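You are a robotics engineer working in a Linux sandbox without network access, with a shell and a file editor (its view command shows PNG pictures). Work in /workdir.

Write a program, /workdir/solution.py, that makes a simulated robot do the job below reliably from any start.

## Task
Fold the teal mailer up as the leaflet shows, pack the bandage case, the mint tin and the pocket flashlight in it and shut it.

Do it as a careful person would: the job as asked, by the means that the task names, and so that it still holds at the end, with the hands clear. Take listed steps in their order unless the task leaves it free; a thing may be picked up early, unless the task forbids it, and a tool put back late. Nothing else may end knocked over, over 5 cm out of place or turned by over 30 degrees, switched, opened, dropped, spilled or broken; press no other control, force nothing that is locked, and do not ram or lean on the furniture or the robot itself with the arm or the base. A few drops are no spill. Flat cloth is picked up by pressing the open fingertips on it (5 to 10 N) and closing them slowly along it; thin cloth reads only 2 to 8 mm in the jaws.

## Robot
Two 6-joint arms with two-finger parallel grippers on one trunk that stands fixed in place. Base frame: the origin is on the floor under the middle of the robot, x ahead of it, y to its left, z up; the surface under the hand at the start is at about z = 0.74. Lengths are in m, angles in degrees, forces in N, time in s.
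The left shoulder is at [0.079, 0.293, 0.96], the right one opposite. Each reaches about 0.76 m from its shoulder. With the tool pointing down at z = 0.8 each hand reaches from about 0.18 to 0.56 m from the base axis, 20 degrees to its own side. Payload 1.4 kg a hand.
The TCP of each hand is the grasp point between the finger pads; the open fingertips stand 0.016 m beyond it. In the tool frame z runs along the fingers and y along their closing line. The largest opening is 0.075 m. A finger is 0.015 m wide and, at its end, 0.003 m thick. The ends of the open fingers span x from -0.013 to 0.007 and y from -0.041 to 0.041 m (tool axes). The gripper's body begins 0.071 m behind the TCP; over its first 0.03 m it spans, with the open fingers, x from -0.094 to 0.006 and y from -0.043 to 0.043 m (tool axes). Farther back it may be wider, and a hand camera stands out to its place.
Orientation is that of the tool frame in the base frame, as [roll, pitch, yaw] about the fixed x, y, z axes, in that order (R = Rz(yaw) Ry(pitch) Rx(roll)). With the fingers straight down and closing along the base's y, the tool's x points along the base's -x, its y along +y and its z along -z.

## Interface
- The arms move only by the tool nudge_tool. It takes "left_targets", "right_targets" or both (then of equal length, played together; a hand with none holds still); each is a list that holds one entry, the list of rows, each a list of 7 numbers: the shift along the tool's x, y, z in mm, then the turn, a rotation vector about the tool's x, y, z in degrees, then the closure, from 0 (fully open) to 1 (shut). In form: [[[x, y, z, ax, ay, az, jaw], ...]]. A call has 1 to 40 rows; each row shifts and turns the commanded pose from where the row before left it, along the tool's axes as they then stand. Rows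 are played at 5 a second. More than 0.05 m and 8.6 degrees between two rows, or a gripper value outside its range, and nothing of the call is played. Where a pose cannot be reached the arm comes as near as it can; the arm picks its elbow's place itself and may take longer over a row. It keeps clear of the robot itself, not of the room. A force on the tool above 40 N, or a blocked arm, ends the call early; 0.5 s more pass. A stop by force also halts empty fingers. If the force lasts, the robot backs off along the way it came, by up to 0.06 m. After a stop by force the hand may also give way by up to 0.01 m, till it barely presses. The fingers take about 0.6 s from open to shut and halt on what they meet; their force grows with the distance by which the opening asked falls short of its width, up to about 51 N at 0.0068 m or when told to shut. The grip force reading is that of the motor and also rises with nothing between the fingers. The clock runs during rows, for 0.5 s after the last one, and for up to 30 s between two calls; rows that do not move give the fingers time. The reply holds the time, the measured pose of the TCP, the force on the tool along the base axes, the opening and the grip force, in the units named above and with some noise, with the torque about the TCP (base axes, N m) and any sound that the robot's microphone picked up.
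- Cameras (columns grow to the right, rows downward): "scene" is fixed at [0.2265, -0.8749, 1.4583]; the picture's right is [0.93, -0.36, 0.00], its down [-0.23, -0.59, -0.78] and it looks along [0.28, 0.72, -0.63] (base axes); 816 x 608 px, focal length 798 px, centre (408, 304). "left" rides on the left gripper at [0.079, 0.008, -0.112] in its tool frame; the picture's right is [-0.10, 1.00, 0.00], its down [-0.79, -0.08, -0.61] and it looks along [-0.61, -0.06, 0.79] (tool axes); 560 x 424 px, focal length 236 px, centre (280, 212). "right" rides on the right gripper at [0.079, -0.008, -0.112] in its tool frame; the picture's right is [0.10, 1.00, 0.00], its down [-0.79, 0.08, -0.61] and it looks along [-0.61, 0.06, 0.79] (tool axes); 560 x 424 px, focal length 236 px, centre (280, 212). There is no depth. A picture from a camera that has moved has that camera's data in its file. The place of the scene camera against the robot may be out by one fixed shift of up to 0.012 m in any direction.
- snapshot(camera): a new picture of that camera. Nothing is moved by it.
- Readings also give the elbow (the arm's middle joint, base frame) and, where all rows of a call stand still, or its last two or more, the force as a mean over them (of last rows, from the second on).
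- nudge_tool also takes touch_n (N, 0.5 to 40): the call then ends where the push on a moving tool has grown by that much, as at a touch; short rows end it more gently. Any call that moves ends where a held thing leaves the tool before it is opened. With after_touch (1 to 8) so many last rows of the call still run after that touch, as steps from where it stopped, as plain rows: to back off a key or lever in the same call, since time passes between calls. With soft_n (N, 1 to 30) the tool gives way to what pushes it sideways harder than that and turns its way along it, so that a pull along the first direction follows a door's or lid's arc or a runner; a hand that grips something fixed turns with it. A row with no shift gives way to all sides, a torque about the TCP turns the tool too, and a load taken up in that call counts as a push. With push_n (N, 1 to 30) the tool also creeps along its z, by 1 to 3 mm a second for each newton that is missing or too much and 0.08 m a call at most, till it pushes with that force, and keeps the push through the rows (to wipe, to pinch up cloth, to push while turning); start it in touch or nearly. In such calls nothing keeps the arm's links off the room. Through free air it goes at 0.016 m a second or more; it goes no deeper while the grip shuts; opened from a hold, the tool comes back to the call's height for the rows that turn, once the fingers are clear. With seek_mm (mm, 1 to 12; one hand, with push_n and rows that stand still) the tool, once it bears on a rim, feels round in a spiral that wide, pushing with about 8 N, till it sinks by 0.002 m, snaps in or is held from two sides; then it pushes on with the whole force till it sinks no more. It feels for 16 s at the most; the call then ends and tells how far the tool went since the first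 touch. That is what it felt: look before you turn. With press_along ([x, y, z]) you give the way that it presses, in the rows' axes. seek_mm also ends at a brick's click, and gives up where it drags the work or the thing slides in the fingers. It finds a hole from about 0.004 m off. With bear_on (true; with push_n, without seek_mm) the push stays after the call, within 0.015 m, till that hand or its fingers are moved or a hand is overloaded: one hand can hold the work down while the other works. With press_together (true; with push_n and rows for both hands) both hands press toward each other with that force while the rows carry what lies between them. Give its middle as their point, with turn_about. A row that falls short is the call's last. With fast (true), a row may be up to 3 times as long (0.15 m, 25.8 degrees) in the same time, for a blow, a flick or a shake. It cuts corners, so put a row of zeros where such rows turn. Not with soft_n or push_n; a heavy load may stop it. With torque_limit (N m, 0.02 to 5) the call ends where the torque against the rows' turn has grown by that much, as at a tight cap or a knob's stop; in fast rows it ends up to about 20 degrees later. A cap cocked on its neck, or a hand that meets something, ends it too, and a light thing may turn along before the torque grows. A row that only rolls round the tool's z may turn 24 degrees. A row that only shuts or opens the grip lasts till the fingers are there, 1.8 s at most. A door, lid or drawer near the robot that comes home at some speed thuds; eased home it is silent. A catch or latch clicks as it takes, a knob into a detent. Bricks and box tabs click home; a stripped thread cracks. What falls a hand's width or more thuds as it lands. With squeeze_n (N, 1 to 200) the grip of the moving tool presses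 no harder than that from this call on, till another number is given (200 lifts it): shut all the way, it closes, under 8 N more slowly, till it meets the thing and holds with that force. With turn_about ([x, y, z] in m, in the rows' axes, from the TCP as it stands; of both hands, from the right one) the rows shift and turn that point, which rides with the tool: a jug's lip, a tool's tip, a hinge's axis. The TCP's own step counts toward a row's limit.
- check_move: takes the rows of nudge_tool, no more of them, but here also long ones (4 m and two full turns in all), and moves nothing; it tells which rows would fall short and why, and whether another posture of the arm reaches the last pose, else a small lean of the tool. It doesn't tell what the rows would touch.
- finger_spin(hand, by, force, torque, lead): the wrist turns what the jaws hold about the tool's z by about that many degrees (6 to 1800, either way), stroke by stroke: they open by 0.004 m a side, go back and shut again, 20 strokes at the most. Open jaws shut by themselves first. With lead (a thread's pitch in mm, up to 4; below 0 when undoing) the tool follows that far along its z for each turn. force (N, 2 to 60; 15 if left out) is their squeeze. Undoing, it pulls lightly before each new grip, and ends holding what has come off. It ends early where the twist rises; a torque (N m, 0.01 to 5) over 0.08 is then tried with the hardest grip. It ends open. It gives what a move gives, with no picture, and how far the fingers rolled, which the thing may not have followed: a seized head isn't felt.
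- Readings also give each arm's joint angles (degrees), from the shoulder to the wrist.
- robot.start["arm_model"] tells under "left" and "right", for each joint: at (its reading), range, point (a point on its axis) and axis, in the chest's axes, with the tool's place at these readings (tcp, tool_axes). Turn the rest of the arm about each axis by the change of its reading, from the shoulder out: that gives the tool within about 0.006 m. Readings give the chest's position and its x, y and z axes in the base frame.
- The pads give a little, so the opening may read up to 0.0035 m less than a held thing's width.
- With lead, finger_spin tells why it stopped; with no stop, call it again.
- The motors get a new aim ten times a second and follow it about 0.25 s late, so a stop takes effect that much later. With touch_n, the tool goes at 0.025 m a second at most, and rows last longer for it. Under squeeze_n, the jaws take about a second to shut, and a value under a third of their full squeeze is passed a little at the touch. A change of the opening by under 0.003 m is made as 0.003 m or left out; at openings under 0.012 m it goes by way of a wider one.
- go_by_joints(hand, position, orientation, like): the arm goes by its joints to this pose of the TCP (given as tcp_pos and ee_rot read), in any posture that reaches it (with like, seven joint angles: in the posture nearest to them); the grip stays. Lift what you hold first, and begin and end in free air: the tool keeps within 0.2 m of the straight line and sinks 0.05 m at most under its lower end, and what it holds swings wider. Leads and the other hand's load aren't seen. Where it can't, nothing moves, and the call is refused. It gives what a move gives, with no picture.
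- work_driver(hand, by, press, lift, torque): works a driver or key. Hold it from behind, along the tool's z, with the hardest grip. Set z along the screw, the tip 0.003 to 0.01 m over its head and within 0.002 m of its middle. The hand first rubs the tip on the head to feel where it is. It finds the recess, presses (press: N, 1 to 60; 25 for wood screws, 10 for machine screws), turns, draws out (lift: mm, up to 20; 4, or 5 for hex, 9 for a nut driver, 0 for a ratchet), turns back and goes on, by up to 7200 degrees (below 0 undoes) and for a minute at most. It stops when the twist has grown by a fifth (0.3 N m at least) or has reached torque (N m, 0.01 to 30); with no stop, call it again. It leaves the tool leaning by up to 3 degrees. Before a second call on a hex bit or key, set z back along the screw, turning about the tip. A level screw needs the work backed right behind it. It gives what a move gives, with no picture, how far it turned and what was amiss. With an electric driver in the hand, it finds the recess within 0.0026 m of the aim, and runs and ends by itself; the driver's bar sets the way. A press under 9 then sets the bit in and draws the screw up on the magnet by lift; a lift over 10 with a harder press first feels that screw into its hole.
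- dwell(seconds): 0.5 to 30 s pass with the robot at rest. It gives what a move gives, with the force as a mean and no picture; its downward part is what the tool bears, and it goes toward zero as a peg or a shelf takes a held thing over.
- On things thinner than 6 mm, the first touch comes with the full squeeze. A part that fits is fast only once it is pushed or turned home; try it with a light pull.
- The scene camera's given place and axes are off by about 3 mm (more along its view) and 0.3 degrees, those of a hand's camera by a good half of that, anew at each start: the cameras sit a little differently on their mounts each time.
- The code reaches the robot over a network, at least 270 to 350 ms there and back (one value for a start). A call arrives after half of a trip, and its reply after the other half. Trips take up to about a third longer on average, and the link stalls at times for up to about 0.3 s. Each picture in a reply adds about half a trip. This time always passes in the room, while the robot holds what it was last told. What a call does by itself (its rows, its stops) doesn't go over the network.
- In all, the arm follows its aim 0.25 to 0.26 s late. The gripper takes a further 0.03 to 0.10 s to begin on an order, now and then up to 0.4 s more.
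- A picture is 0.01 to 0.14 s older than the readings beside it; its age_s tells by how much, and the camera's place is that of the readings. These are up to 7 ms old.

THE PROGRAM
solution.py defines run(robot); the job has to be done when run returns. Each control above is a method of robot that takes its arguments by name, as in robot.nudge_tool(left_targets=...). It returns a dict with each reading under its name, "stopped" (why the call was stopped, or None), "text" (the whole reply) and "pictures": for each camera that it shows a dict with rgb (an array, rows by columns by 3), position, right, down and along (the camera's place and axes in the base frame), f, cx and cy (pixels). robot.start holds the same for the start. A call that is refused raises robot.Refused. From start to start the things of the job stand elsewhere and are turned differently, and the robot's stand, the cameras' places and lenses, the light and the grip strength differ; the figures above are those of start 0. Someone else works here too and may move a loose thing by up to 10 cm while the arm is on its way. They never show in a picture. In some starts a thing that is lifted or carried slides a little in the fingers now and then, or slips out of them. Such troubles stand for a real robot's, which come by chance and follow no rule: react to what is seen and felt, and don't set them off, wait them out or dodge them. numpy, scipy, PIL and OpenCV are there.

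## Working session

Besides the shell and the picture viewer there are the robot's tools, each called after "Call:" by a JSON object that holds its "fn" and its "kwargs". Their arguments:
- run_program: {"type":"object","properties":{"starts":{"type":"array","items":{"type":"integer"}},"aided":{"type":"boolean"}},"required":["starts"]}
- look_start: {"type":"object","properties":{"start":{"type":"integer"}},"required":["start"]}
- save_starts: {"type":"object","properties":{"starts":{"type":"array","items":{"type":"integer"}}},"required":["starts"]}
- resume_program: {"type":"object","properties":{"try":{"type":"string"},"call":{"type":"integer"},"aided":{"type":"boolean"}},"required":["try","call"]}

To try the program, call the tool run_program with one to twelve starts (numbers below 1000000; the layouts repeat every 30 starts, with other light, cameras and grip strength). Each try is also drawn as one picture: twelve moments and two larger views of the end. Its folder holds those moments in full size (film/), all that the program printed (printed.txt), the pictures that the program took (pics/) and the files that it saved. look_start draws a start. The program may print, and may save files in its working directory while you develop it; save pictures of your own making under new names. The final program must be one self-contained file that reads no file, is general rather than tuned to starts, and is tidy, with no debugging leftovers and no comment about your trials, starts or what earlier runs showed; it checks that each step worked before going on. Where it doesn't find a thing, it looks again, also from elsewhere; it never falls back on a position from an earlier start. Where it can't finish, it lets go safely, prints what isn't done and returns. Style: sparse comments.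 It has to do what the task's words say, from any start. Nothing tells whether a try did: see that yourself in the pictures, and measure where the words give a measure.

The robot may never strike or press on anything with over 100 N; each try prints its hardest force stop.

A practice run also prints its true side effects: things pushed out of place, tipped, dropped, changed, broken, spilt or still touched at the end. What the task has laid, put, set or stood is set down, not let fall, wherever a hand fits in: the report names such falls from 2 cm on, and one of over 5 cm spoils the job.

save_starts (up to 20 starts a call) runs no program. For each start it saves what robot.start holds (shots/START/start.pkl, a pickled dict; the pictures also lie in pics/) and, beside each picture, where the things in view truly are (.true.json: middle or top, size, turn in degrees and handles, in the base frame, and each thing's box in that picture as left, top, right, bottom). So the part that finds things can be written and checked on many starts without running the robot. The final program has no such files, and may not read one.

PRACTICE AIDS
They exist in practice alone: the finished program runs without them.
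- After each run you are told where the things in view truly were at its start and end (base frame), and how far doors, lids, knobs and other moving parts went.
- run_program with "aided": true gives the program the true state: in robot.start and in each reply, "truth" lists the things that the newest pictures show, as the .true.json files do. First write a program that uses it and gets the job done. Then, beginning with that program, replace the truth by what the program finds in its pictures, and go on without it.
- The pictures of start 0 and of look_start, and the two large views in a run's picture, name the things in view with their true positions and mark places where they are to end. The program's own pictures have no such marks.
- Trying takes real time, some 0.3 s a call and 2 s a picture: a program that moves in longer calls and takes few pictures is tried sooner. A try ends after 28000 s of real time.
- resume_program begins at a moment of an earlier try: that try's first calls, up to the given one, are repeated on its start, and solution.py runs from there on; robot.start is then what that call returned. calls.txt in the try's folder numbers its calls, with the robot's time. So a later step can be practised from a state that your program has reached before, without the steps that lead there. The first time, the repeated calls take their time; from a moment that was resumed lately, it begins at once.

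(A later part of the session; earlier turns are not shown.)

```bash
cd /workdir; cat dev/lib0.py dev/vis.py
```

```text
import numpy as np, pickle, json
from scipy.spatial.transform import Rotation as Rot
def rv(v): return Rot.from_rotvec(np.radians(v)).as_matrix()
def logR(R): return np.degrees(Rot.from_matrix(R).as_rotvec())
def Rx(a): return rv([a,0,0])
def Ry(a): return rv([0,a,0])
def Rz(a): return rv([0,0,a])
def V(*a): return np.array(a,float)
DOWN=np.diag([-1.,1,-1])
def frame(z,y):
    z=z/np.linalg.norm(z); y=y-z*(y@z); y=y/np.linalg.norm(y); return np.stack([np.cross(y,z),y,z],1)
def tip(p,R,j=1,side=0): return (p-R@V(0,side*(1-j)*37.5,16),R,j)
class Kin:
    def __init__(s,m,chest=V(0,0,960)):
        k=[0,1,3,4,5,6]
        s.at=np.array(m['at'])[k]; s.ax=np.array(m['axis'])[k]; s.ax/=np.linalg.norm(s.ax,axis=1)[:,None]
        s.pt=np.array(m['point'])[k]*1000+chest; s.lim=np.array(m['range'])[k]
        s.p0=np.array(m['tcp'])*1000+chest
        s.R0=Rot.from_matrix(np.array(m['tool_axes']).T).as_matrix()
    def fk(s,q,full=False):
        R=np.eye(3);t=np.zeros(3);A=[];P=[]
        for a,p,d in zip(s.ax,s.pt,np.radians(q-s.at)):
            A.append(R@a);P.append(R@p+t)
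            K=np.array([[0,-a[2],a[1]],[a[2],0,-a[0]],[-a[1],a[0],0]])
            Q=np.eye(3)+np.sin(d)*K+(1-np.cos(d))*K@K
            t=t+R@(p-Q@p);R=R@Q
        p=R@s.p0+t
        if full: return p,R@s.R0,np.array(A),np.array(P)
        return p,R@s.R0
    def jac(s,q):
        p,R,A,P=s.fk(q,True)
        return p,R,np.vstack([np.cross(A,p-P).T*np.pi/180,A.T])
    def ik(s,p,R,q=None,n=40,clip=True):
        q=(s.at if q is None else q).copy()
        W=np.array([1,1,1,3,3,3.])
        for i in range(n):
            pp,RR,J=s.jac(q)
            e=np.r_[p-pp,logR(R@RR.T)]*W
            if np.abs(e).max()<.02: break
            J=J*W[:,None]
            d=np.linalg.solve(J.T@J+.02*np.eye(6),J.T@e)
            q=q+d*min(1,20/np.abs(d).max())
            if clip: q=np.clip(q,s.lim[:,0],s.lim[:,1])
        return q,np.linalg.norm(e)
class Bot:
    def __init__(s,robot,state=None):
        s.r=robot; s.last=robot.start; s.f=open('log.txt','a'); s.rec=[]
        s.model=robot.start.get('arm_model') or pickle.load(open('/workdir/shots/0/start.pkl','rb'))['arm_model']
        s.kin={h:Kin(s.model[h]) for h in('left','right')}
        s.cmd={h:[*s.pose(h),1-s.last[h+'_opening']/.075] for h in('left','right')}
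        s.T={}; s.take(robot.start)
    def log(s,*a):
        print(*[np.round(x,1).tolist() if isinstance(x,np.ndarray) else round(float(x),2) if isinstance(x,float) else x for x in a],file=s.f,flush=True)
    def take(s,r):
        if 'left_tcp_pos' in r: s.last=r
        for k,v in r.items():
            if k not in('stopped','text','time_s','truth','pictures','arm_model','taken') and not k.startswith(('left_','right_','chest')) and 'joints allow' not in k: s.log('EXTRA',k,str(v)[:250])
        s.fresh={t['name'].replace('teal mailer ',''):t for t in r.get('truth') or []}
        s.T.update(s.fresh)
        return r
    def pose(s,h): return np.array(s.last[h+'_tcp_pos'])*1000,Rot.from_euler('xyz',s.last[h+'_ee_rot'],degrees=True).as_matrix()
    def q(s,h): return np.array(s.last[h+'_joint angles'])[[0,1,3,4,5,6]]
    def force(s,h): return np.array(s.last.get(h+'_mean force',s.last[h+'_contact_force']))
    def move(s,left=None,right=None,step=25,ang=8,hold=0,**kw):
        """left/right: list of (p,R,jaw) waypoints (None keeps)"""
        P={h:w for h,w in(('left',left),('right',right)) if w}
        n=max(len(w) for w in P.values())
        cur={h:list(s.cmd[h]) for h in P}; rows={h:[] for h in P}; tr={h:[] for h in P}
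        for i in range(n):
            tg={}
            for h,w in P.items():
                t=list(w[min(i,len(w)-1)])+[None]*3
                tg[h]=[cur[h][k] if t[k] is None else t[k] for k in range(3)]
            m=max(max(1,int(np.ceil(max(np.linalg.norm(tg[h][0]-cur[h][0])/step,np.linalg.norm(logR(cur[h][1].T@tg[h][1]))/ang)-1e-6))) for h in P)
            for h in P:
                p0,R0,j0=cur[h];p1,R1,j1=tg[h];w=logR(R0.T@R1);pp,RR=p0,R0
                for k in range(1,m+1):
                    p=p0+(p1-p0)*k/m;R=R0@rv(w*k/m)
                    j=float(np.clip(j0+(j1-j0)*k/m,0,1))
                    rows[h].append([*map(float,RR.T@(p-pp)),*map(float,w/m),j]);pp,RR=p,R
                    tr[h].append([p,R,j])
                cur[h]=tg[h]
        for h in P:
            rows[h]+=[[0.]*6+[rows[h][-1][6]]]*hold; tr[h]+=[tr[h][-1]]*hold
        N=len(next(iter(rows.values())))
        for a in range(0,N,40):
            r=s.take(s.r.nudge_tool(**{h+'_targets':[rows[h][a:a+40]] for h in P},**kw))
            if r['stopped']:
                s.log('STOP',r['stopped'][:200])
                for h in P:
                    p,R=s.pose(h)
                    pts=[s.cmd[h]]+tr[h][a:a+40];best=None
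                    for u,v in zip(pts,pts[1:]):
                        d=v[0]-u[0];t=np.clip((p-u[0])@d/max(d@d,1e-9),0,1);c=u[0]+t*d
                        e=np.linalg.norm(c-p)
                        if best is None or e<best[0]: best=(e,[c,u[1]@rv(logR(u[1].T@v[1])*t),v[2]])
                    s.cmd[h]=best[1]
                break
            for h in P: s.cmd[h]=list(tr[h][min(a+40,N)-1])
            short=[h for h in P if any(k.startswith(h+' hand out of reach') for k in r)]
            for h in short: s.cmd[h][:2]=s.pose(h)
            if short: break
        s.rec.append({h:(s.cmd[h],s.pose(h),s.q(h),s.force(h)) for h in P})
        return r
    def settle(s,h,p,R=None,tol=1.2,n=4):
        for i in range(n):
            pp,RR=s.pose(h);e=p-pp
            if np.linalg.norm(e)<tol: break
            s.move(**{h:[(s.cmd[h][0]+e,None if R is None else rv(logR(R@RR.T)*.7)@s.cmd[h][1])]})
    def snap(s,c): return s.take(s.r.snapshot(camera=c))['pictures'][c]
    def box(s):
        m=s.T['teal mailer']; return np.array(m['centre'])*1000*V(1,1,0)+V(0,0,740),Rz(m['yaw'])
    def ang(s):
        ab=lambda n:''.join(w[0] for w in n.split()).upper()
        m=s.T['teal mailer']
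        return f"box{m['centre']} y{m['yaw']} t{m['tilt']} "+' '.join(f"{ab(n)}={t['now']:.0f}" for n,t in sorted(s.fresh.items()) if 'now' in t and abs(t['now'])>.5)
    def save(s): pickle.dump(s.rec,open('rec.pkl','wb'))
import numpy as np, cv2
from lib0 import *
from scipy.ndimage import map_coordinates
T=2.5
def _arc(cx,cy,r,a0,a1,n=5): return [(cx+r*np.cos(a),cy+r*np.sin(a)) for a in np.radians(np.linspace(a0,a1,n))]
def _model():
    M={'base':(None,None,None,[(-103.2,-61.5),(103.2,-61.5),(103.2,61.5),(-103.2,61.5)]),
       'front':('base',(0,-61.5),(0,-1),[(-99.8,-61.5),(-99.8,-132)]+_arc(0,-132,10,180,0,7)+[(99.8,-132),(99.8,-61.5)]),
       'back':('base',(0,61.5),(0,1),[(-99.8,61.5),(99.8,61.5),(99.8,132.6),(-99.8,132.6)]),
       'lid':('back',(0,132.6),(0,1),[(-92.2,132.6),(92.2,132.6),(92.2,252),(-92.2,252)]),
       'tuck':('lid',(0,252),(0,1),[(-88,252),(88,252)]+_arc(68,296,20,0,90)+_arc(-68,296,20,90,180))}
    for s,n in((1,'R'),(-1,'L')):
        def add(k,par,x,pts,my=1):
            pts=[(s*a,my*b) for a,b in pts]
            M[k+n]=(par if par in M and par+n not in M else par+n,(s*x,0),(s,0),pts if s*my>0 else pts[::-1])
        ear=[(99.8,64.5),(158,64.5),(158,115),(137,129),(99.8,129)]
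        add('fear','front',99.8,ear,-1);add('bear','back',99.8,ear)
        add('outer','base',103.2,[(103.2,-61.5),(174.3,-61.5),(174.3,61.5),(103.2,61.5)])
        add('top','outer',174.3,[(174.3,-61.5),(181.1,-61.5),(181.1,61.5),(174.3,61.5)])
        add('inner','top',181.1,[(181.1,-58.5),(251,-56),(251,56),(181.1,58.5)])
        add('wing','lid',92.2,[(92.2+w,132.6+a) for a,w in((3,0),(4,10),(12,27),(30,46),(53,62),(90,63),(111,0))])
    return M
MODEL=_model()
def frames(ang):
    F={}
    for k,(par,h,o,_) in MODEL.items():
        if par is None: F[k]=(np.eye(3),np.zeros(3));continue
        R,t=F[par];a=ang.get(k,0)
        if a:
            Q=rv(V(o[1],-o[0],0)*a);c=V(*h,T/2);F[k]=(R@Q,t+R@(c-Q@c))
        else: F[k]=(R,t)
    return F
def _samples():
    S={}
    for k,m in MODEL.items():
        P=np.array(m[3],float);pts=[];tan=[]
        for a,b in zip(P,np.roll(P,-1,0)):
            L=np.linalg.norm(b-a);n=max(1,int(round(L/6)))
            for u in (np.arange(n)+.5)/n: pts.append(a+(b-a)*u);tan.append((b-a)/L)
        S[k]=(np.array(pts),np.array(tan))
    return S
SAMP=_samples()
class Cam:
    def __init__(s,pic):
        s.rgb=np.asarray(pic['rgb']);s.f=pic['f'];s.c=V(pic['cx'],pic['cy'])-.5
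        s.p=np.array(pic['position'])*1000
        s.R=Rot.from_matrix(np.stack([pic['right'],pic['down'],pic['along']],1)).as_matrix()
        im=s.rgb.astype(np.float32);r,g,b=im[...,0],im[...,1],im[...,2]
        s.lum=im.mean(2)
        s.teal=(np.minimum(g,b*1.12)-r)/(g+b+20)*2
        s.chroma=(g+b)/2-r
        s.h,s.w=s.lum.shape
def project(c,R,p,X):
    Y=(X-p)@R;z=np.maximum(Y[...,2:],1e-3)
    return Y[...,:2]/z*c.f+c.c,Y[...,2]
def clip(Y,z0=15):
    out=[]
    for a,b in zip(Y,np.roll(Y,-1,0)):
        if a[2]>=z0: out.append(a)
        if (a[2]>=z0)!=(b[2]>=z0): out.append(a+(b-a)*(z0-a[2])/(b[2]-a[2]))
    return np.array(out)
def outline(c,R,p,ang):
    """R,p: camera in box frame. -> panel names, flat points, image points, image normals"""
    F=frames(ang);mask=np.zeros((c.h*2,c.w*2),np.uint8);out=[]
    for k,m in MODEL.items():
        Q,t=F[k];z=T if (p-t)@Q[:,2]>T/2 else 0
        P=np.c_[np.array(m[3]),np.full(len(m[3]),z)]@Q.T+t
        Y=clip((P-p)@R)
        if len(Y)<3: continue
        uv=(Y[:,:2]/Y[:,2:]*c.f+c.c)*2+.5
        cv2.fillPoly(mask,[np.round(uv*8).astype(np.int32)],1,shift=3)
        pts,tan=SAMP[k];X=np.c_[pts,np.full(len(pts),z)];W=X@Q.T+t
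        u,d=project(c,R,p,W);u2,_=project(c,R,p,W+np.c_[tan,0*tan[:,0]]@Q.T)
        e=u2-u;e/=np.linalg.norm(e,axis=1)[:,None]+1e-9
        n=np.c_[-e[:,1],e[:,0]]*(1 if z else -1)
        ok=(d>25)&(u[:,0]>3)&(u[:,0]<c.w-4)&(u[:,1]>3)&(u[:,1]<c.h-4)
        out.append((np.array([k]*ok.sum(),dtype='U8'),X[ok],u[ok],n[ok]))
    K,X,U,N=[np.concatenate(a) for a in zip(*out)]
    def at(v): 
        v=np.round(v*2+.5).astype(int);return mask[np.clip(v[:,1],0,c.h*2-1),np.clip(v[:,0],0,c.w*2-1)]
    ok=(at(U+1.5*N)==0)&(at(U+3*N)==0)
    return K[ok],X[ok],U[ok],N[ok],mask[::2,::2]
def search(c,U,N,r):
    s=np.arange(-r-3,r+3.01,.5 if r<8 else 1);ds=s[1]-s[0]
    Q=U[:,None]+s[None,:,None]*N[:,None];co=[Q[...,1],Q[...,0]]
    te,ch,lu=[map_coordinates(a,co,order=1,mode='nearest') for a in(c.teal,c.chroma,c.lum)]
    k=int(3/ds);j=int(1/ds)
    g=ch[:,k-j:len(s)-k-j]-ch[:,k+j:len(s)-k+j]
    ok=(te[:,:-2*k]>.25)&(te[:,2*k:]<.17)&(lu[:,2*k:]>.65*lu[:,:-2*k])&(g>8)
    ok[:,1:]&=g[:,1:]>=g[:,:-1];ok[:,:-1]&=g[:,:-1]>=g[:,1:];ok[:,[0,-1]]=False
    ss=s[k:-k];cost=np.where(ok,np.abs(ss),1e9);i=cost.argmin(1);a=np.arange(len(U));good=ok[a,i]
    i=np.clip(i,1,len(ss)-2);y0,y1,y2=g[a,i-1],g[a,i],g[a,i+1]
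    return ss[i]+ds*np.clip(.5*(y0-y2)/np.minimum(y0-2*y1+y2,-1e-6),-1,1),good
def place(K,X,ang):
    F=frames(ang);W=np.empty_like(X)
    for k in set(K): m=K==k;W[m]=X[m]@F[k][0].T+F[k][1]
    return W
def fit(views,x0,sig,radii=(30,20,12,8,5,3,3)):
    """views(x) -> [(cam,R,p,ang)] with the camera in the box frame"""
    x0=np.array(x0,float);x=x0.copy();sig=np.array(sig,float)
    for r in radii:
        obs=[]
        for c,R,p,ang in views(x):
            K,X,U,N,_=outline(c,R,p,ang)
            d,g=search(c,U,N,r) if len(U) else (np.zeros(0),np.zeros(0,bool))
            obs.append((K[g],X[g],U[g]+d[g,None]*N[g],N[g],len(g)))
        def res(x): return np.concatenate([((project(c,R,p,place(K,X,ang))[0]-U)*N).sum(1) for (c,R,p,ang),(K,X,U,N,_) in zip(views(x),obs)])
        e=res(x);J=np.stack([(res(x+np.eye(len(x))[i]*.02)-e)/.02 for i in range(len(x))],1);dx=np.zeros(len(x))
        for sc in (r/2,r/4,r/5):
            w=1/(1+((e+J@dx)/sc)**2)**2/max(1,r/3)**2
            H=J.T@(J*w[:,None])+np.diag(1/sig**2)
            dx=-np.linalg.solve(H,J.T@(w*e)+(x-x0)/sig**2)
        x+=dx
    return x,np.linalg.inv(H),e+J@dx,obs
def draw(c,R,p,ang,sc=2):
    im=cv2.resize(c.rgb,None,fx=sc,fy=sc,interpolation=cv2.INTER_CUBIC)
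    K,X,U,N,_=outline(c,R,p,ang)
    for u in U: cv2.circle(im,tuple(np.round(((u+.5)*sc-.5)*8).astype(int).tolist()),8,(255,0,0),-1,cv2.LINE_AA,3)
    return im
def truebox(Tr):
    m=Tr['teal mailer'];o=np.array(m['centre'])*1000*V(1,1,0)+V(0,0,740);a=m['yaw']
    if 'left inner wall' in Tr and 'right inner wall' in Tr:
        d=np.array(Tr['right inner wall']['centre'])-Tr['left inner wall']['centre'];a=np.degrees(np.arctan2(d[1],d[0]))
    return o,a
```

```bash
cd /workdir; cat dev/core.py
```

```text
import re, pickle
import numpy as np, cv2
from scipy.ndimage import map_coordinates
from scipy.spatial.transform import Rotation as Rot
from lib0 import rv,logR,Rx,Ry,Rz,V,Kin
from vis import MODEL,T,Cam,project,outline,search,place,frames,draw,truebox
HANDS=('left','right');SIDE={'left':-1,'right':1};OTHER={'left':'right','right':'left'}
TABLE=740.
STIFF=np.radians([80,80,80,10,10,10.])*1000
FRICTION=V(.28,.65,.55,.35,.42,.38)
UP=V(0,0,1)
def unit(v): return np.asarray(v,float)/np.linalg.norm(v)
def sind(a): return np.sin(np.radians(a))
def cosd(a): return np.cos(np.radians(a))
HINGES=[k for k in MODEL if k!='base']
IX={'left':slice(0,6),'right':slice(6,12),'box':slice(12,15),'scene':slice(15,21),'mleft':slice(21,24),'mright':slice(24,27)}
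IX.update({k:27+i for i,k in enumerate(HINGES)})
NX=27+len(HINGES)
class Goal:
    """true pose of the TCP, jaw closure, force put on the work, and the tool point that puts it"""
    def __init__(s,p,R,jaw,F=(0,0,0),pt=(0,0,16)): s.p=np.array(p,float);s.R=R;s.jaw=jaw;s.F=np.array(F,float);s.pt=np.array(pt,float)
    def tip(s): return s.p+s.R@s.pt
    def to(s,o,u):
        R=s.R@rv(logR(s.R.T@o.R)*u);pt=s.pt+(o.pt-s.pt)*u
        return Goal(s.tip()+(o.tip()-s.tip())*u-R@pt,R,s.jaw+(o.jaw-s.jaw)*u,s.F+(o.F-s.F)*u,pt)
    def but(s,d=(0,0,0),jaw=None,F=None): return Goal(s.p+d,s.R,s.jaw if jaw is None else jaw,s.F if F is None else F,s.pt)
class Arm: pass
class Short(Exception): pass
class Bot:
    def __init__(s,robot):
        s.r=robot;s.last=robot.start;s.calls=0;s.f=open('log.txt','a');s.T={};s.fresh={};s.npic=0
        s.take(robot.start);s.calls=0
        if 'arm_model' not in robot.start: return
        s.x=np.zeros(NX);sig=np.full(NX,.5)
        for h in HANDS: sig[IX[h]]=(1,1.5,2,2.5,1.5,2);sig[IX['m'+h]]=1.5
        sig[IX['box']]=(20,20,8);sig[IX['scene']]=(8,8,8,.3,.3,.3)
        s.P=np.diag(sig**2);s.arm={}
        for h in HANDS:
            a=s.arm[h]=Arm();a.kin=Kin(robot.start['arm_model'][h]);s.resync(h,1-s.last[h+'_opening']/.075)
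    def log(s,*a): print(*[np.round(x,1).tolist() if isinstance(x,np.ndarray) else round(float(x),2) if isinstance(x,float) else x for x in a],file=s.f,flush=True)
    def take(s,r):
        s.calls+=1
        if 'left_tcp_pos' in r: s.last=r
        s.clicks=getattr(s,'clicks',0)+str(r.get('heard','')).count('click')
        for k,v in r.items():
            if 'left_tcp_pos' in r and k not in('stopped','text','time_s','truth','pictures','arm_model','taken','stops so far') and not k.startswith(('left_','right_','chest')) and 'joints allow' not in k: s.log('EXTRA',k,str(v)[:200])
        s.fresh={t['name'].replace('teal mailer ',''):t for t in r.get('truth') or []};s.T.update(s.fresh)
        return r
    def reading(s,h): return np.array(s.last[h+'_tcp_pos'])*1000,Rot.from_euler('xyz',s.last[h+'_ee_rot'],degrees=True).as_matrix()
    def q(s,h): return s.arm[h].kin.ik(*s.reading(h),np.array(s.last[h+'_joint angles'])[[0,1,3,4,5,6]],clip=False)[0]
    def true(s,h): return s.arm[h].kin.fk(s.q(h)+s.x[IX[h]])
    def force(s,h): return np.array(s.last.get(h+'_mean force',s.last[h+'_contact_force']))
    def opening(s,h): return s.last[h+'_opening']*1000
    def box(s,x=None):
        b=(s.x if x is None else x)[IX['box']];return V(b[0],b[1],TABLE),Rz(b[2])
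    def angles(s,x=None): return {k:(s.x if x is None else x)[IX[k]] for k in HINGES}
    def resync(s,h,jaw):
        a=s.arm[h];a.cmd=s.reading(h);a.q=s.q(h);a.fr=np.zeros(6);a.trim=np.zeros(6);a.goal=Goal(*s.true(h),jaw)
    def doubt(s,k,sig,val=None):
        i=np.atleast_1d(np.arange(NX)[IX[k]])
        if val is not None: s.x[i]=val;s.P[i,:]=0;s.P[:,i]=0
        s.P[i,i]+=np.asarray(sig,float)**2
    def tipat(s,h):
        o,B=s.box();p,R=s.true(h);return B.T@(p+R@s.arm[h].goal.pt-o)
    def at(s,h,point,along=(0,0,-1),plate=(0,1,0),jaw=1,finger=None,F=(0,0,0),side=None,depth=16):
        """goal in the box's frame, given for the right side and mirrored for the left"""
        o,B=s.box();M=B*V(SIDE[h] if side is None else side,1,1)
        z=unit(M@along);x=-M@plate;x=unit(x-z*(x@z));R=np.stack([x,np.cross(z,x),z],1)
        pt=V(0,0 if finger is None else np.sign((M@finger)@R[:,1])*(1-jaw)*37.5,depth)
        return Goal(o+M@point-R@pt,R,jaw,M@F,pt)
    def move(s,ways,step=30,turn=7,hold=0,**kw):
        n=max(map(len,ways.values()));path={h:[] for h in ways};cur={h:s.arm[h].goal for h in ways}
        for i in range(n):
            nxt={h:w[min(i,len(w)-1)] for h,w in ways.items()}
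            m=max(max(np.linalg.norm(nxt[h].p-cur[h].p)/step,np.linalg.norm(logR(cur[h].R.T@nxt[h].R))/turn,np.linalg.norm(nxt[h].F-cur[h].F)/4,abs(nxt[h].jaw-cur[h].jaw)*3) for h in ways)
            m=max(1,int(np.ceil(m-1e-6)))
            for h in ways: path[h]+=[cur[h].to(nxt[h],k/m) for k in range(1,m+1)]
            cur=nxt
        plan={}
        for h in ways:
            a=s.arm[h];q,fr,trim=a.q,a.fr,a.trim;plan[h]=[(a.cmd,q,fr,trim,a.goal)]
            for g in path[h]:
                qt,e=a.kin.ik(g.p,g.R,q+s.x[IX[h]],clip=False);qn=qt-s.x[IX[h]]
                fr=np.clip(fr+(qn-q)/.25,-1,1);trim=trim*np.exp(-np.abs(qn-q).max()/15);q=qn
                J=a.kin.jac(qt)[2];tau=J[:3].T@g.F*180/np.pi+J[3:].T@np.cross(g.R@g.pt,g.F)
                qc=q+tau/STIFF+fr*FRICTION+trim
                lim=np.clip(qc,a.kin.lim[:,0]+1,a.kin.lim[:,1]-1)
                if e>3 or np.abs(lim-qc).max()>.01: s.log('LIMIT',h,e,qc,g.tip())
                plan[h].append((a.kin.fk(lim),q,fr,trim,g))
        rows={h:[] for h in ways};state={h:[] for h in ways}
        for i in range(1,len(plan[h])):
            m=max(max(np.linalg.norm(P[i][0][0]-P[i-1][0][0])/48,np.linalg.norm(logR(P[i-1][0][1].T@P[i][0][1]))/8.4) for P in plan.values());m=max(1,int(np.ceil(m)))
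            for h,P in plan.items():
                (p0,R0),(p1,R1)=P[i-1][0],P[i][0];w=logR(R0.T@R1)/m;R=R0
                for k in range(1,m+1):
                    rows[h].append([*map(float,R.T@(p1-p0)/m),*map(float,w),float(np.clip(P[i][4].jaw,0,1))]);R=R@rv(w)
                    state[h].append(((p0+(p1-p0)*k/m,R),)+P[i][1:])
        for h in ways: rows[h]+=[[0.]*6+rows[h][-1][6:]]*hold;state[h]+=state[h][-1:]*hold
        for i in range(0,len(rows[h]),40):
            r=s.take(s.r.nudge_tool(**{h+'_targets':[rows[h][i:i+40]] for h in ways},**kw))
            short={h:int(re.search(r'row (\d+)',str(v)).group(1)) for h in ways for k,v in r.items() if k.startswith(h+' hand out of reach')}
            last=i+min(short.values(),default=len(rows[h][i:i+40]))-1
            for h in ways:
                a=s.arm[h];q0=a.q;a.cmd,a.q,a.fr,a.trim,a.goal=state[h][last]
                if r['stopped'] or h in short: s.resync(h,a.goal.jaw)
                s.doubt(h,.05+.25*np.minimum(np.abs(a.q-q0)/10,1))
            if r['stopped'] or short: s.log('STOP',r['stopped']);return False
        return True
    def settle(s,*hands,tol=1.,n=2):
        for i in range(n):
            todo={}
            for h in hands:
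                a=s.arm[h];p,R=s.true(h);g=a.goal
                if np.linalg.norm(p+R@g.pt-g.tip())>tol:
                    e=a.q-s.q(h);s.log('  settle',p+R@g.pt-g.tip())
                    a.trim=a.trim+np.clip(e,-1,1)*.7;a.fr=np.clip(a.fr+e/1.2,-1,1);todo[h]=[g]
            if not todo: break
            s.move(todo)
    def view(s,name):
        pic=s.take(s.r.snapshot(camera=name))['pictures'][name];return s.camera(name,pic)
    def camera(s,name,pic):
        c=Cam(pic);c.name=name
        if name in HANDS:
            c.q=s.q(name);p,R=s.arm[name].kin.fk(c.q);c.p=R.T@(c.p-p);c.R=R.T@c.R
        return c
    def campose(s,c,x=None):
        x=s.x if x is None else x
        if c.name=='scene': e=x[IX['scene']];return rv(e[3:])@c.R,c.p+e[:3]
        p,R=s.arm[c.name].kin.fk(c.q+x[IX[c.name]]);return R@c.R,p+R@(c.p+x[IX['m'+c.name]])
    def inbox(s,c,x=None):
        R,p=s.campose(c,x);o,B=s.box(x);return B.T@R,B.T@(p-o)
    def look(s,*names,radii=(16,10,6,4,3,3),tag=None):
        cams=[s.view(n) if isinstance(n,str) else n for n in names];x=s.x.copy();H0=np.linalg.inv(s.P)
        for r in radii:
            E=[];Js=[];stat=[]
            for c in cams:
                K,X,U,N,_=outline(c,*s.inbox(c,x),s.angles(x))
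                if not len(U): continue
                d,g=search(c,U,N,r);K,X,U,N=K[g],X[g],(U+d[:,None]*N)[g],N[g];stat.append((int(g.sum()),len(g)))
                def res(x): return ((project(c,*s.inbox(c,x),place(K,X,s.angles(x)))[0]-U)*N).sum(1)
                e=res(x);J=np.zeros((len(e),NX))
                for k in ['box',c.name]+['m'+c.name]*(c.name in HANDS)+HINGES:
                    for i in np.atleast_1d(np.arange(NX)[IX[k]]): y=x.copy();y[i]+=.02;J[:,i]=(res(y)-e)/.02
                E.append(e);Js.append(J)
            e=np.concatenate(E);J=np.vstack(Js);dx=np.zeros(NX)
            for sc in (r/2,r/4,r/5):
                w=1/(1+((e+J@dx)/sc)**2)**2/max(1.2,r/2.5)**2
                H=J.T@(J*w[:,None])+H0;dx=-np.linalg.solve(H,J.T@(w*e)+H0@(x-s.x))
            x+=dx
        s.x=x;s.P=np.linalg.inv(H)
        if tag:
            s.npic+=1;cv2.imwrite(f'v{s.calls:03d}_{tag}.png',np.hstack([cv2.resize(draw(c,*s.inbox(c),s.angles(),1),None,fx=424/c.h,fy=424/c.h) for c in cams])[...,::-1])
            s.log('look',tag,stat,'med',float(np.median(abs(e+J@dx))),'box',s.x[IX['box']],' '.join(f'{k}={v:.0f}' for k,v in s.angles().items() if abs(v)>1.5))
        return cams
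    def ang(s):
        ab=lambda n:''.join(w[0] for w in n.split()).upper()
        m=s.T.get('teal mailer')
        return f"| T{m['centre']} y{m['yaw']} t{m['tilt']} "+' '.join(f"{ab(n)}={t['now']:.0f}" for n,t in sorted(s.fresh.items()) if 'now' in t and abs(t['now'])>.5) if m else ''
    def check(s,name):
        d={k:v for k,v in s.__dict__.items() if k not in('r','f','last')}
        pickle.dump(d,open(f'ck_{name}.pkl','wb'));s.log('CHECKPOINT',name,s.calls)
    def restore(s,path): s.__dict__.update(pickle.load(open(path,'rb')))
    def command(s,h,g):
        a=s.arm[h];qt,e=a.kin.ik(g.p,g.R,a.q+s.x[IX[h]],clip=False)
        J=a.kin.jac(qt)[2];tau=J[:3].T@g.F*180/np.pi+J[3:].T@np.cross(g.R@g.pt,g.F)
        return a.kin.fk(qt-s.x[IX[h]]+tau/STIFF)
    def probe(s,ways):
        kw={}
        for h,w in ways.items():
            p0,R0=s.arm[h].cmd;rows=[]
            for g in w:
                p,R=s.command(h,g);rows.append([*map(float,R0.T@(p-p0)),*map(float,logR(R0.T@R)),float(g.jaw)]);p0,R0=p,R
            kw[h+'_targets']=[rows]
        r=s.take(s.r.check_move(**kw));return r['text']
```

```bash
cd /workdir; cat dev/job.py
```

```text
from core import *
def lean(fwd=0,inward=0):
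    """finger direction: tipped away from the robot and toward the box's middle"""
    return unit([-np.tan(np.radians(inward)),np.tan(np.radians(fwd)),-1])
def turned(a): return V(-sind(a),cosd(a),0)
def ray(a): return V(cosd(a),sind(a))
DOWN=np.diag([-1.,1,-1])
class Job(Bot):
    held={}
    def park(s,*hands):
        w={}
        for h in hands:
            g=s.arm[h].goal
            w[h]=[g.but(UP*max(0,TABLE+130-g.p[2]),F=(0,0,0)),Goal(V(330,230*-SIDE[h],920),Rz(20*SIDE[h])@DOWN,0)]
        s.move(w,step=45)
    def drag(s,target):
        for i in range(3):
            b=s.x[IX['box']].copy();d=target-b
            if np.abs(d[:2]).max()<8 and abs(d[2])<3: return
            def P(h,z,F=(0,0,0)): return s.at(h,(140,0,z),lean(0,10),turned(20),F=F)
            s.move({h:[P(h,80),P(h,20)] for h in HANDS},step=45)
            s.move({h:[P(h,T),P(h,T,-5*UP)] for h in HANDS},step=10)
            w={h:[] for h in HANDS}
            for u in np.linspace(0,1,6):
                s.x[IX['box']]=b+d*u
                for h in HANDS: w[h].append(P(h,T,-5*UP))
            for h in HANDS:
                v=np.gradient([g.tip() for g in w[h]],axis=0)
                w[h]=[g.but(F=g.F+3.3*e/(np.linalg.norm(e)+.5)) for g,e in zip(w[h],v)]
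            s.move(w,step=15,turn=4);s.log([s.tipat(h).round(1).tolist() for h in HANDS],[s.force(h).tolist() for h in HANDS])
            s.move({h:[P(h,T),P(h,20),P(h,70)] for h in HANDS},step=20)
            s.doubt('box',(8,8,3));s.look(*HANDS,radii=(30,20,12,8,5,3,3),tag='drag');s.log(s.ang())
    def hold(s,h,x,y,force=18,plate=20,fwd=5,inward=25):
        k=dict(along=lean(fwd,inward),plate=turned(plate))
        s.held={**s.held,h:s.at(h,(x,y,T),F=(0,0,-force),**k)}
        return [s.at(h,(x,y,90),**k),s.at(h,(x,y,T+10),**k),s.at(h,(x,y,T),**k),s.held[h]]
    def release(s,h,up=90):
        g=s.arm[h].goal.but(F=(0,0,0));s.held={k:v for k,v in s.held.items() if k!=h};return [g,g.but(UP*up)]
    def work(s,h,way,brace=.5,**kw):
        """one hand works while the other, pressing the card down, takes up its sideways push"""
        g=OTHER[h];held=s.held[g];hw=[];ww=[]
        for w in way:
            F=w.F*V(1,1,0);f=np.linalg.norm(F);line=unit((held.tip()-w.tip())*V(1,1,0))
            if F@line>.75*f>0: F=F+.7*(line*f*f/(F@line)-F)
            ww.append(w.but(F=F+w.F*UP));hw.append(held.but(F=held.F*UP-F*brace))
        return s.move({h:ww,g:hw},**kw)
    def flap(s,h,hinge,out,plate,skew):
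        """finger poses in the plane square to a crease, and a reading of where the finger is in it"""
        hinge,out=V(*hinge,0),V(*out,0)
        def P(r,z,F=(0,0),t=.22,jaw=0,u=0): return s.at(h,hinge+out*r+UP*z,unit(-UP-out*t+V(*skew)),turned(plate+u),jaw,out,out*F[0]+UP*F[1])
        def where(t=''):
            d=s.tipat(h)*V(SIDE[h],1,1)-hinge;r,a=np.hypot(d@out,d[2]),np.degrees(np.arctan2(d[2],d@out));s.log('  ',t,'r,a',V(r,a),s.ang());return r,a
        return P,where
    def lift(s,h,hinge,out,L,plate,skew=(0,0,0),stiff=1.2,name='',top=65,ease=((15,50),(1,.45))):
        P,where=s.flap(h,hinge,out,plate,skew);push=4.5+1.3*stiff
        def A(a): return P(*(ray(a)*(L-2)-V(0,1)),-ray(a)*push*np.interp(a,*ease)+ray(a+90)*(stiff+.5)*min(a/12,1))
        s.move({h:[P(L+8,80)]},step=45)
        for attempt in range(4):
            s.move({h:[P(L+8,12)]});s.look('scene',h,tag=name)
            s.move({h:[P(L+7,5)]});s.settle(h,tol=2.5)
            s.work(h,[P(L+7,0),P(L+7,0,(0,-5)),P(L+7,0,(0,-5)),P(L,0,(-push,-5))],step=4,hold=2)
            r,a=where('push')
            if r>L-14:
                s.work(h,[P(L,0,(-push,-2))]+[A(a) for a in (0,2,4,6,9,12,16,21,27,34,42,50,58,66,74,82,90) if a<=top+1],step=50,hold=1);r,a=where('lift')
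            ok=r>L-14 and a>top/2
            s.work(h,[s.arm[h].goal.but(F=(0,0,0)),P(L*cosd(a*.45)+10,L*sind(a*.45)+12) if ok else P(L+12,12)]+[P(L*cosd(a*.45)+10,L+70)]*(top>70));s.doubt('box',(3,3,1.5))
            if ok: return True
    def sweep(s,h,hinge,out,L,plate,skew=(0,0,0),stiff=1.2,top=180,swing=0):
        P,where=s.flap(h,hinge,out,plate,skew);r=L-19
        def E(u): return P((L-14)*(1-u),6+(r-6)*u,V(.1*u-1.6,(1-u)*.7*(u>0))*stiff,.45,.45)
        def A(a,f=1): return P(*(ray(a)*r+V(0,(a-90)/90*2*T)),ray(a+90)*f*stiff*(1.1+a/250),.45-.3*(a-90)/90,.45,swing*min(1,(a-90)/45))
        s.move({h:[P(L+10,L*.6,t=.45,jaw=.45),P(L+8,6,t=.45,jaw=.45)]})
        steps=np.linspace(90,top,6)[1:]
        s.work(h,[E(u) for u in (0,.25,.5,.75,1)]+[A(a) for a in steps]+[A(180,1+2.2/stiff)]*(top==180),step=15,hold=2);where('flat')
        s.work(h,[A(a,(a-90)/120) for a in steps[-2::-1]]+[P(*ray(top*.5)*r,t=.45,jaw=.45),P(r*cosd(top*.5)+20,L+25,t=.45,jaw=.45)],step=25);s.doubt('box',(3,3,1.5));where('free')
    def front(s):
        s.move({'left':s.hold('left',0,37,20,plate=55,inward=36,fwd=-12)})
        k=('right',(35,-61.5),(0,-1),70.5,90,(-.3,0,0),3.5)
        s.lift(*k,name='front');s.sweep(*k,top=180,swing=25);s.doubt('front',5,84);s.doubt('fearR',8,-36);s.doubt('fearL',8,-36)
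        s.move({'left':s.release('left')})
    def back_ear(s,h):
        g=OTHER[h];n='bear'+h[0].upper()
        s.move({g:s.hold(g,45,35,15)})
        k=(h,(99.8,92),(1,0),58.2,0,(0,.15,0))
        s.lift(*k,name=n);s.sweep(*k);s.doubt(n,5,92)
        s.move({g:s.release(g)})
    def front_ear(s,h):
        g=OTHER[h];n='fear'+h[0].upper()
        s.move({g:s.hold(g,45,10,12,plate=20,inward=28)})
        def P(b,v=50,jaw=1):
            a=s.x[IX['front']];up,inn=V(0,-cosd(a),sind(a)),V(0,sind(a),cosd(a));e=V(1,0,0)*cosd(b)+inn*sind(b)
            return s.at(h,V(99.8,-61.5,T/2)+up*v+e*37,-up,e if b>10 else V(1,0,0)*cosd(10)+inn*sind(10),jaw)
        b=s.x[IX[n]];s.move({h:[P(b,130,.3),P(b,90,.3)]},step=45);s.look('scene',h,tag=n);b=s.x[IX[n]]
        s.move({h:[P(b,85,.3),P(b,52,.3),P(b/2,50,.6),P(8,50,.7),P(8)]},hold=2);s.log('  pinched',s.tipat(h),s.opening(h),s.last[h+'_gripper_force'],s.ang())
        s.move({h:[P(b) for b in range(8,177,8)]},turn=8.2,hold=1);s.log('  swept',s.tipat(h),s.opening(h),s.ang())
        s.move({h:[P(b) for b in range(160,87,-8)]+[P(88,jaw=.7),P(88,110,.7)]},turn=8.2);s.doubt(n,5,90);s.doubt('front',3);s.log('  free',s.ang())
        s.move({g:s.release(g)})
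    def eargrip(s,h,B,lag,ear,jaw=1,out=0,F=(0,0,0)):
        """the fingers on both faces of a back ear, with the wall at B and the tool's tilt lag degrees behind it"""
        v,n=V(0,cosd(B),sind(B)),V(0,-sind(B),cosd(B));u=V(1,0,0)*cosd(ear)+n*sind(ear);d=u*cosd(lag)+v*sind(lag)
        return s.at(h,V(99.8,61.5,T/2)+v*np.interp(lag,(0,50),(34,37))+u*np.interp(lag,(0,50),(27,35))+d*out,-d,v,jaw,F=F)
    def take_ear(s,h,lag):
        n='bear'+h[0].upper()
        def E(jaw,out=0): return s.eargrip(h,s.x[IX['back']],lag,s.x[IX[n]],jaw,out)
        g=s.eargrip(h,s.x[IX['back']],lag-6,s.x[IX[n]],.42,65)
        s.move({h:[g.but(V(-20,0,50)),g]},step=40);s.look('scene',h,tag=n)
        s.move({h:[E(.42,35),E(.42)]});s.settle(h)
        s.move({h:[E(1)]},hold=3,squeeze_n=200);s.log('  pinch',s.true(h)[0]-s.arm[h].goal.p,s.opening(h),s.last[h+'_gripper_force'],s.ang())
        return s.x[IX[n]]
    def leave_ear(s,h):
        g=s.arm[h].goal.but(F=(0,0,0))
        s.move({h:[g,g.but(jaw=.55),g.but(jaw=.55),g.but(-60*g.R[:,2],.55)]});s.doubt('bear'+h[0].upper(),2);s.log('  left',s.ang())
    def swing(s,h,lag,top,ear0,ear1):
        B=np.linspace(s.x[IX['back']],top,7)
        s.move({h:[s.eargrip(h,b,lag,e,F=(0,0,-3)) for b,e in zip(B,np.interp(range(7),(0,3),(ear0,ear1)))]},hold=1,turn=5);s.log('  swung',s.ang())
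        p,R=s.true(h);s.x[IX['box']][:2]+=(p+16*R[:,2]-s.arm[h].goal.tip())[:2];s.doubt('box',(3,3,2));s.doubt('back',3,top);s.doubt('bear'+h[0].upper(),3,ear1)
    def back(s):
        e=s.take_ear('left',-7);s.swing('left',-7,50,e,76)
        e=s.take_ear('right',45);s.leave_ear('left');s.swing('right',45,94,e,e)
        e=s.take_ear('left',50);s.leave_ear('right')
        s.steady(e)
    def steady(s,e):
        s.held={'left':s.eargrip('left',85,50,e,F=-9*UP)}
        s.move({'left':[s.held['left']]},hold=1);s.doubt('box',(5,5,3));s.doubt('back',3,87);s.log('  held',s.ang())
    def strip(s,h):
        g=OTHER[h];n=h[0].upper()
        s.move({g:s.hold(g,10,5,15)})
        s.lift(h,(177,5),(1,0),74,0,(0,.2,0),1.9,name='strip'+n,top=82)
        s.doubt('top'+n,12,25);s.doubt('inner'+n,8,15)
        s.move({g:s.release(g)});s.park(*HANDS)
    def rollway(s,h,a0,bend0,t=40):
        H,C=V(103.2,T/2),V(99,73)
        def I(p,tilt,gap,F=(0,0)): return s.at(h,(p[0],18,p[1]),(-sind(tilt)*cosd(t),sind(t),-cosd(tilt)*cosd(t)),(0,1,0),1-gap/75,(-1,0,0),(F[0],0,F[1]))
        def between(p,q,F): d=q-p;return I(p,np.degrees(np.arctan2(-d[1],d[0])),np.linalg.norm(d),F)
        def face(a,bend,r): return H+76*ray(a)+r*ray(a+bend)-3*ray(a+bend+90)
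        edge=face(a0,bend0,74);low=face(a0,62,30)
        w=[I(edge+(25,60),35,8),I(edge+(22,10),45,8),I(V(max(edge[0],low[0])+10,low[1]),45,8)]
        for u in np.linspace(0,1,9):
            a=a0+(90-a0)*u;r=30+6*u;bend=62+8*u;p=face(a,bend,r);F=ray(a+bend+75)*(2+1.5*u)
            w.append(I(p,45,8+50*min(1,1.5*u),F) if u<1 else between(p,V(105,60),F))
        for f,r,z in ((178,38,57),(195,42,48),(210,45,40),(225,46,33),(240,46,29),(255,46,27)):
            w.append(between(C+V(0,3)*(f<200)+ray(f)*r-ray(f+90)*3,V(104.5,z),V(-3,-3.5*(f<245))))
        return w,I
    def close(s,h,debug=False):
        n=h[0].upper()
        def way(): return s.rollway(h,s.x[IX['outer'+n]],s.x[IX['top'+n]]+s.x[IX['inner'+n]])
        w,I=way()
        s.move({h:[s.arm[h].goal.but(UP*50),I((200,150),20,10),w[0]]},step=40);s.look('scene',h,tag='close')
        w,I=way()
        s.move({h:w[1:3]},step=20);s.log('  behind',s.tipat(h),s.ang())
        for u in [w[3:12],w[12:15],w[15:]] if debug else [w[3:]]:
            s.work(h,u,step=12,hold=1);s.log('  in',s.tipat(h),s.tipat(h)-s.box()[1].T@(u[-1].tip()-s.box()[0]),s.opening(h),s.ang())
        s.check('pre'+n);s.seat(h)
    def seat(s,h,plan=((22,0),(28,0),(28,16),(32,16),(32,16),(32,0),(34,0),(34,0))):
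        n=h[0].upper();s.clicks=0
        def S(z,gap,F=0): return s.at(h,(100,-36,z),lean(40),(0,1,0),1-gap/75,F=(0,0,-F),depth=-71)
        def say(t): s.log('  ',t,s.tipat(h),s.opening(h),s.last[h+'_gripper_force'],s.force(h),s.ang())
        s.move({h:[S(92,0)]},hold=3,squeeze_n=9);say('a')
        F=14;s.move({h:[S(79,0,F)]},hold=3);say('b')
        for want,gap in plan:
            if s.clicks>=2: break
            F+=want-s.force(h)[2];s.move({h:[S(79,gap,F)]},hold=4,squeeze_n=6);say(f'c{gap}')
        s.held={**s.held,h:S(76,0,10)};s.move({h:[s.held[h]]},squeeze_n=25)
        for k in('outer','top','inner'): s.doubt(k+n,1,90)
        for k in('fear','bear'): s.doubt(k+n,.5,90)
        s.doubt('front',1.5,87)
    def unseat(s,h):
        g=s.arm[h].goal;f=g.but(F=(0,0,0),jaw=.55);s.held={k:v for k,v in s.held.items() if k!=h}
        return [g.but(jaw=.55),g.but(jaw=.55),f,f.but(-100*f.R[:,2])]
    def wallgrip(s,h,jaw=1,out=0,F=0): return s.at(h,V(100,-12,54)-lean(55)*out,lean(55),(0,1,0),jaw,F=(0,0,-F))
    def take_wall(s,h):
        s.move({h:[s.wallgrip(h,.55,90).but(UP*30),s.wallgrip(h,.55,70)]},step=45);s.look('scene',h,tag='wall')
        s.move({h:[s.wallgrip(h,.55,50),s.wallgrip(h,.55)]});s.settle(h,tol=2.5)
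        s.move({h:[s.wallgrip(h)]},hold=2,squeeze_n=30)
        s.held={**s.held,h:s.wallgrip(h,F=10)};s.move({h:[s.held[h]]});s.log('  wall',s.tipat(h),s.opening(h),s.force(h),s.ang())
    def wingway(s,h,dip=20):
        lid=s.x[IX['lid']]+s.x[IX['back']]-90;Y=61.5-53*sind(lid)
        def W(x,y,gap,F=(0,0),z=125): return s.at(h,(x,y,z),(-cosd(dip),0,-sind(dip)),(0,0,1),1-gap/75,(0,-1,0),(F[0],F[1],0))
        def A(b,r=42):
            e,n=ray(-b),ray(90-b);p=V(92.2,Y)+r*e+n*(1.3+5*max(0,cosd(b)))
            return W(*p,np.interp(b,(0,60,110),(12,50,50)) if b<110 else Y+np.interp(b,(110,140),(8,1.3))-p[1],-n*3*V(1,b<100)*min(1,b/15))
        go=[W(175,Y+22,12,z=190),W(150,Y+22,12),W(134,Y+16,12)]+[A(b) for b in range(0,166,15)]
        return go,W(51,Y-3.7,0),[A(150),A(135),W(72,Y-42,56),W(150,Y-42,56),W(175,Y-42,56,z=190)]
    def wing(s,h):
        n='wing'+h[0].upper();go,flat,back=s.wingway(h)
        s.move({h:[s.arm[h].goal.but(UP*30),go[0]]},step=45);s.look('scene',h,tag=n)
        go,flat,back=s.wingway(h)
        s.move({h:go[1:3]})
        for u in (go[3:7],go[7:11],go[11:]): s.work(h,u,step=15);s.log('  in',s.tipat(h),s.opening(h),s.ang())
        s.work(h,[flat],hold=3,squeeze_n=30);s.log('  flat',s.tipat(h),s.opening(h),s.ang())
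        s.work(h,back);s.log('  free',s.ang());s.doubt(n,4,92);s.doubt('lid',4)
    def tuckgrip(s,h,t,jaw=1,out=0,F=(0,0,0),lid=0):
        e=V(0,-sind(t+lid),cosd(t+lid))
        return s.at(h,V(73+out,61.5-119.4*sind(lid),72.3+119.4*cosd(lid))+e*19,(-1,0,0),e,jaw,F=F)
    def tuck(s,h):
        def G(t,jaw=1,out=0,F=(0,0,0)): return s.tuckgrip(h,t,jaw,out,F,lid)
        lid=s.x[IX['lid']];s.move({h:[G(0,.4,90)]},step=45);s.look('scene',h,tag='tuck');lid=s.x[IX['lid']]+s.x[IX['back']]-90
        s.move({h:[G(0,.4,40),G(0,.4)]});s.settle(h,tol=2.5)
        s.move({h:[G(0)]},hold=2,squeeze_n=200);s.log('  pinch',s.tipat(h),s.opening(h),s.ang())
        s.move({h:[G(t,F=(0,.8*min(1,t/15),-5)) for t in range(0,113,8)]},turn=8.2,hold=1);s.log('  rolled',s.tipat(h),s.opening(h),s.ang())
        s.move({h:[G(t,F=(0,0,-4)) for t in range(104,55,-8)]+[G(56,.7),G(56,.7),G(56,.7,70)]},turn=8.2);s.log('  free',s.ang());s.doubt('tuck',6,56);s.doubt('lid',5)
    def lidway(s,h,lid0,t0,X=30):
        H=V(61.5,72.3)
        def d(a): return V(-sind(a),cosd(a))
        def ontuck(l,t,r): return H+119.4*d(l)+r*d(l+t)+2.5*d(l+t-90)
        def onlid(l,off=0): return H+97*d(l)+(1.5+off)*d(l-90)
        def G(p,tilt,gap,F=(0,0),finger=-1): return s.at(h,(X,*p),(0,sind(tilt),-cosd(tilt)),(-1,0,0),1-gap/75,(0,finger,0),(0,*F))
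        def both(p,q,F): v=q-p;return G(p,np.degrees(np.arctan2(v[1],v[0])),np.linalg.norm(v),F)
        p=ontuck(lid0,t0,40);go=[G(p+(-30,50),40,40),G(p+(-2,12),30,40)]
        for u in np.linspace(0,1,6):
            l,t=lid0+(36-lid0)*u,t0+(85-t0)*min(1,1.3*u);go.append(G(ontuck(l,t,40),28-20*u,40+22*u,V(-1+u,-3.5)*min(1,4*u)))
        for l,t in ((42,92),(47,106),(53,115),(60,115),(66,115),(71,115)): go.append(both(ontuck(l,t,np.interp(l,(42,60),(40,33))),onlid(l),(0,-3.5)))
        go+=[G(onlid(l),tilt,gap,(0,-F),1) for l,tilt,gap,F in((73,42,62,4),(78,38,75,5),(84,34,75,6),(90,30,75,8),(90,30,75,14))]
        return go,[G(onlid(90),30,75,finger=1),G(onlid(90,70),30,75,finger=1)]
    def shut(s,h):
        go,off=s.lidway(h,s.x[IX['lid']],s.x[IX['tuck']])
        s.move({h:[s.arm[h].goal.but(UP*70),go[0]]},step=45);s.look('scene',h,tag='shut')
        go,off=s.lidway(h,s.x[IX['lid']]+s.x[IX['back']]-90,s.x[IX['tuck']])
        for u in (go[1:5],go[5:8],go[8:10],go[10:12],go[12:14],go[14:16],go[16:]): s.move({h:u},step=12,hold=1);s.log('  in',s.tipat(h),s.opening(h),s.force(h),s.ang())
        s.move({h:off});s.log('  free',s.ang());s.doubt('lid',2,90);s.doubt('tuck',1,90)
```

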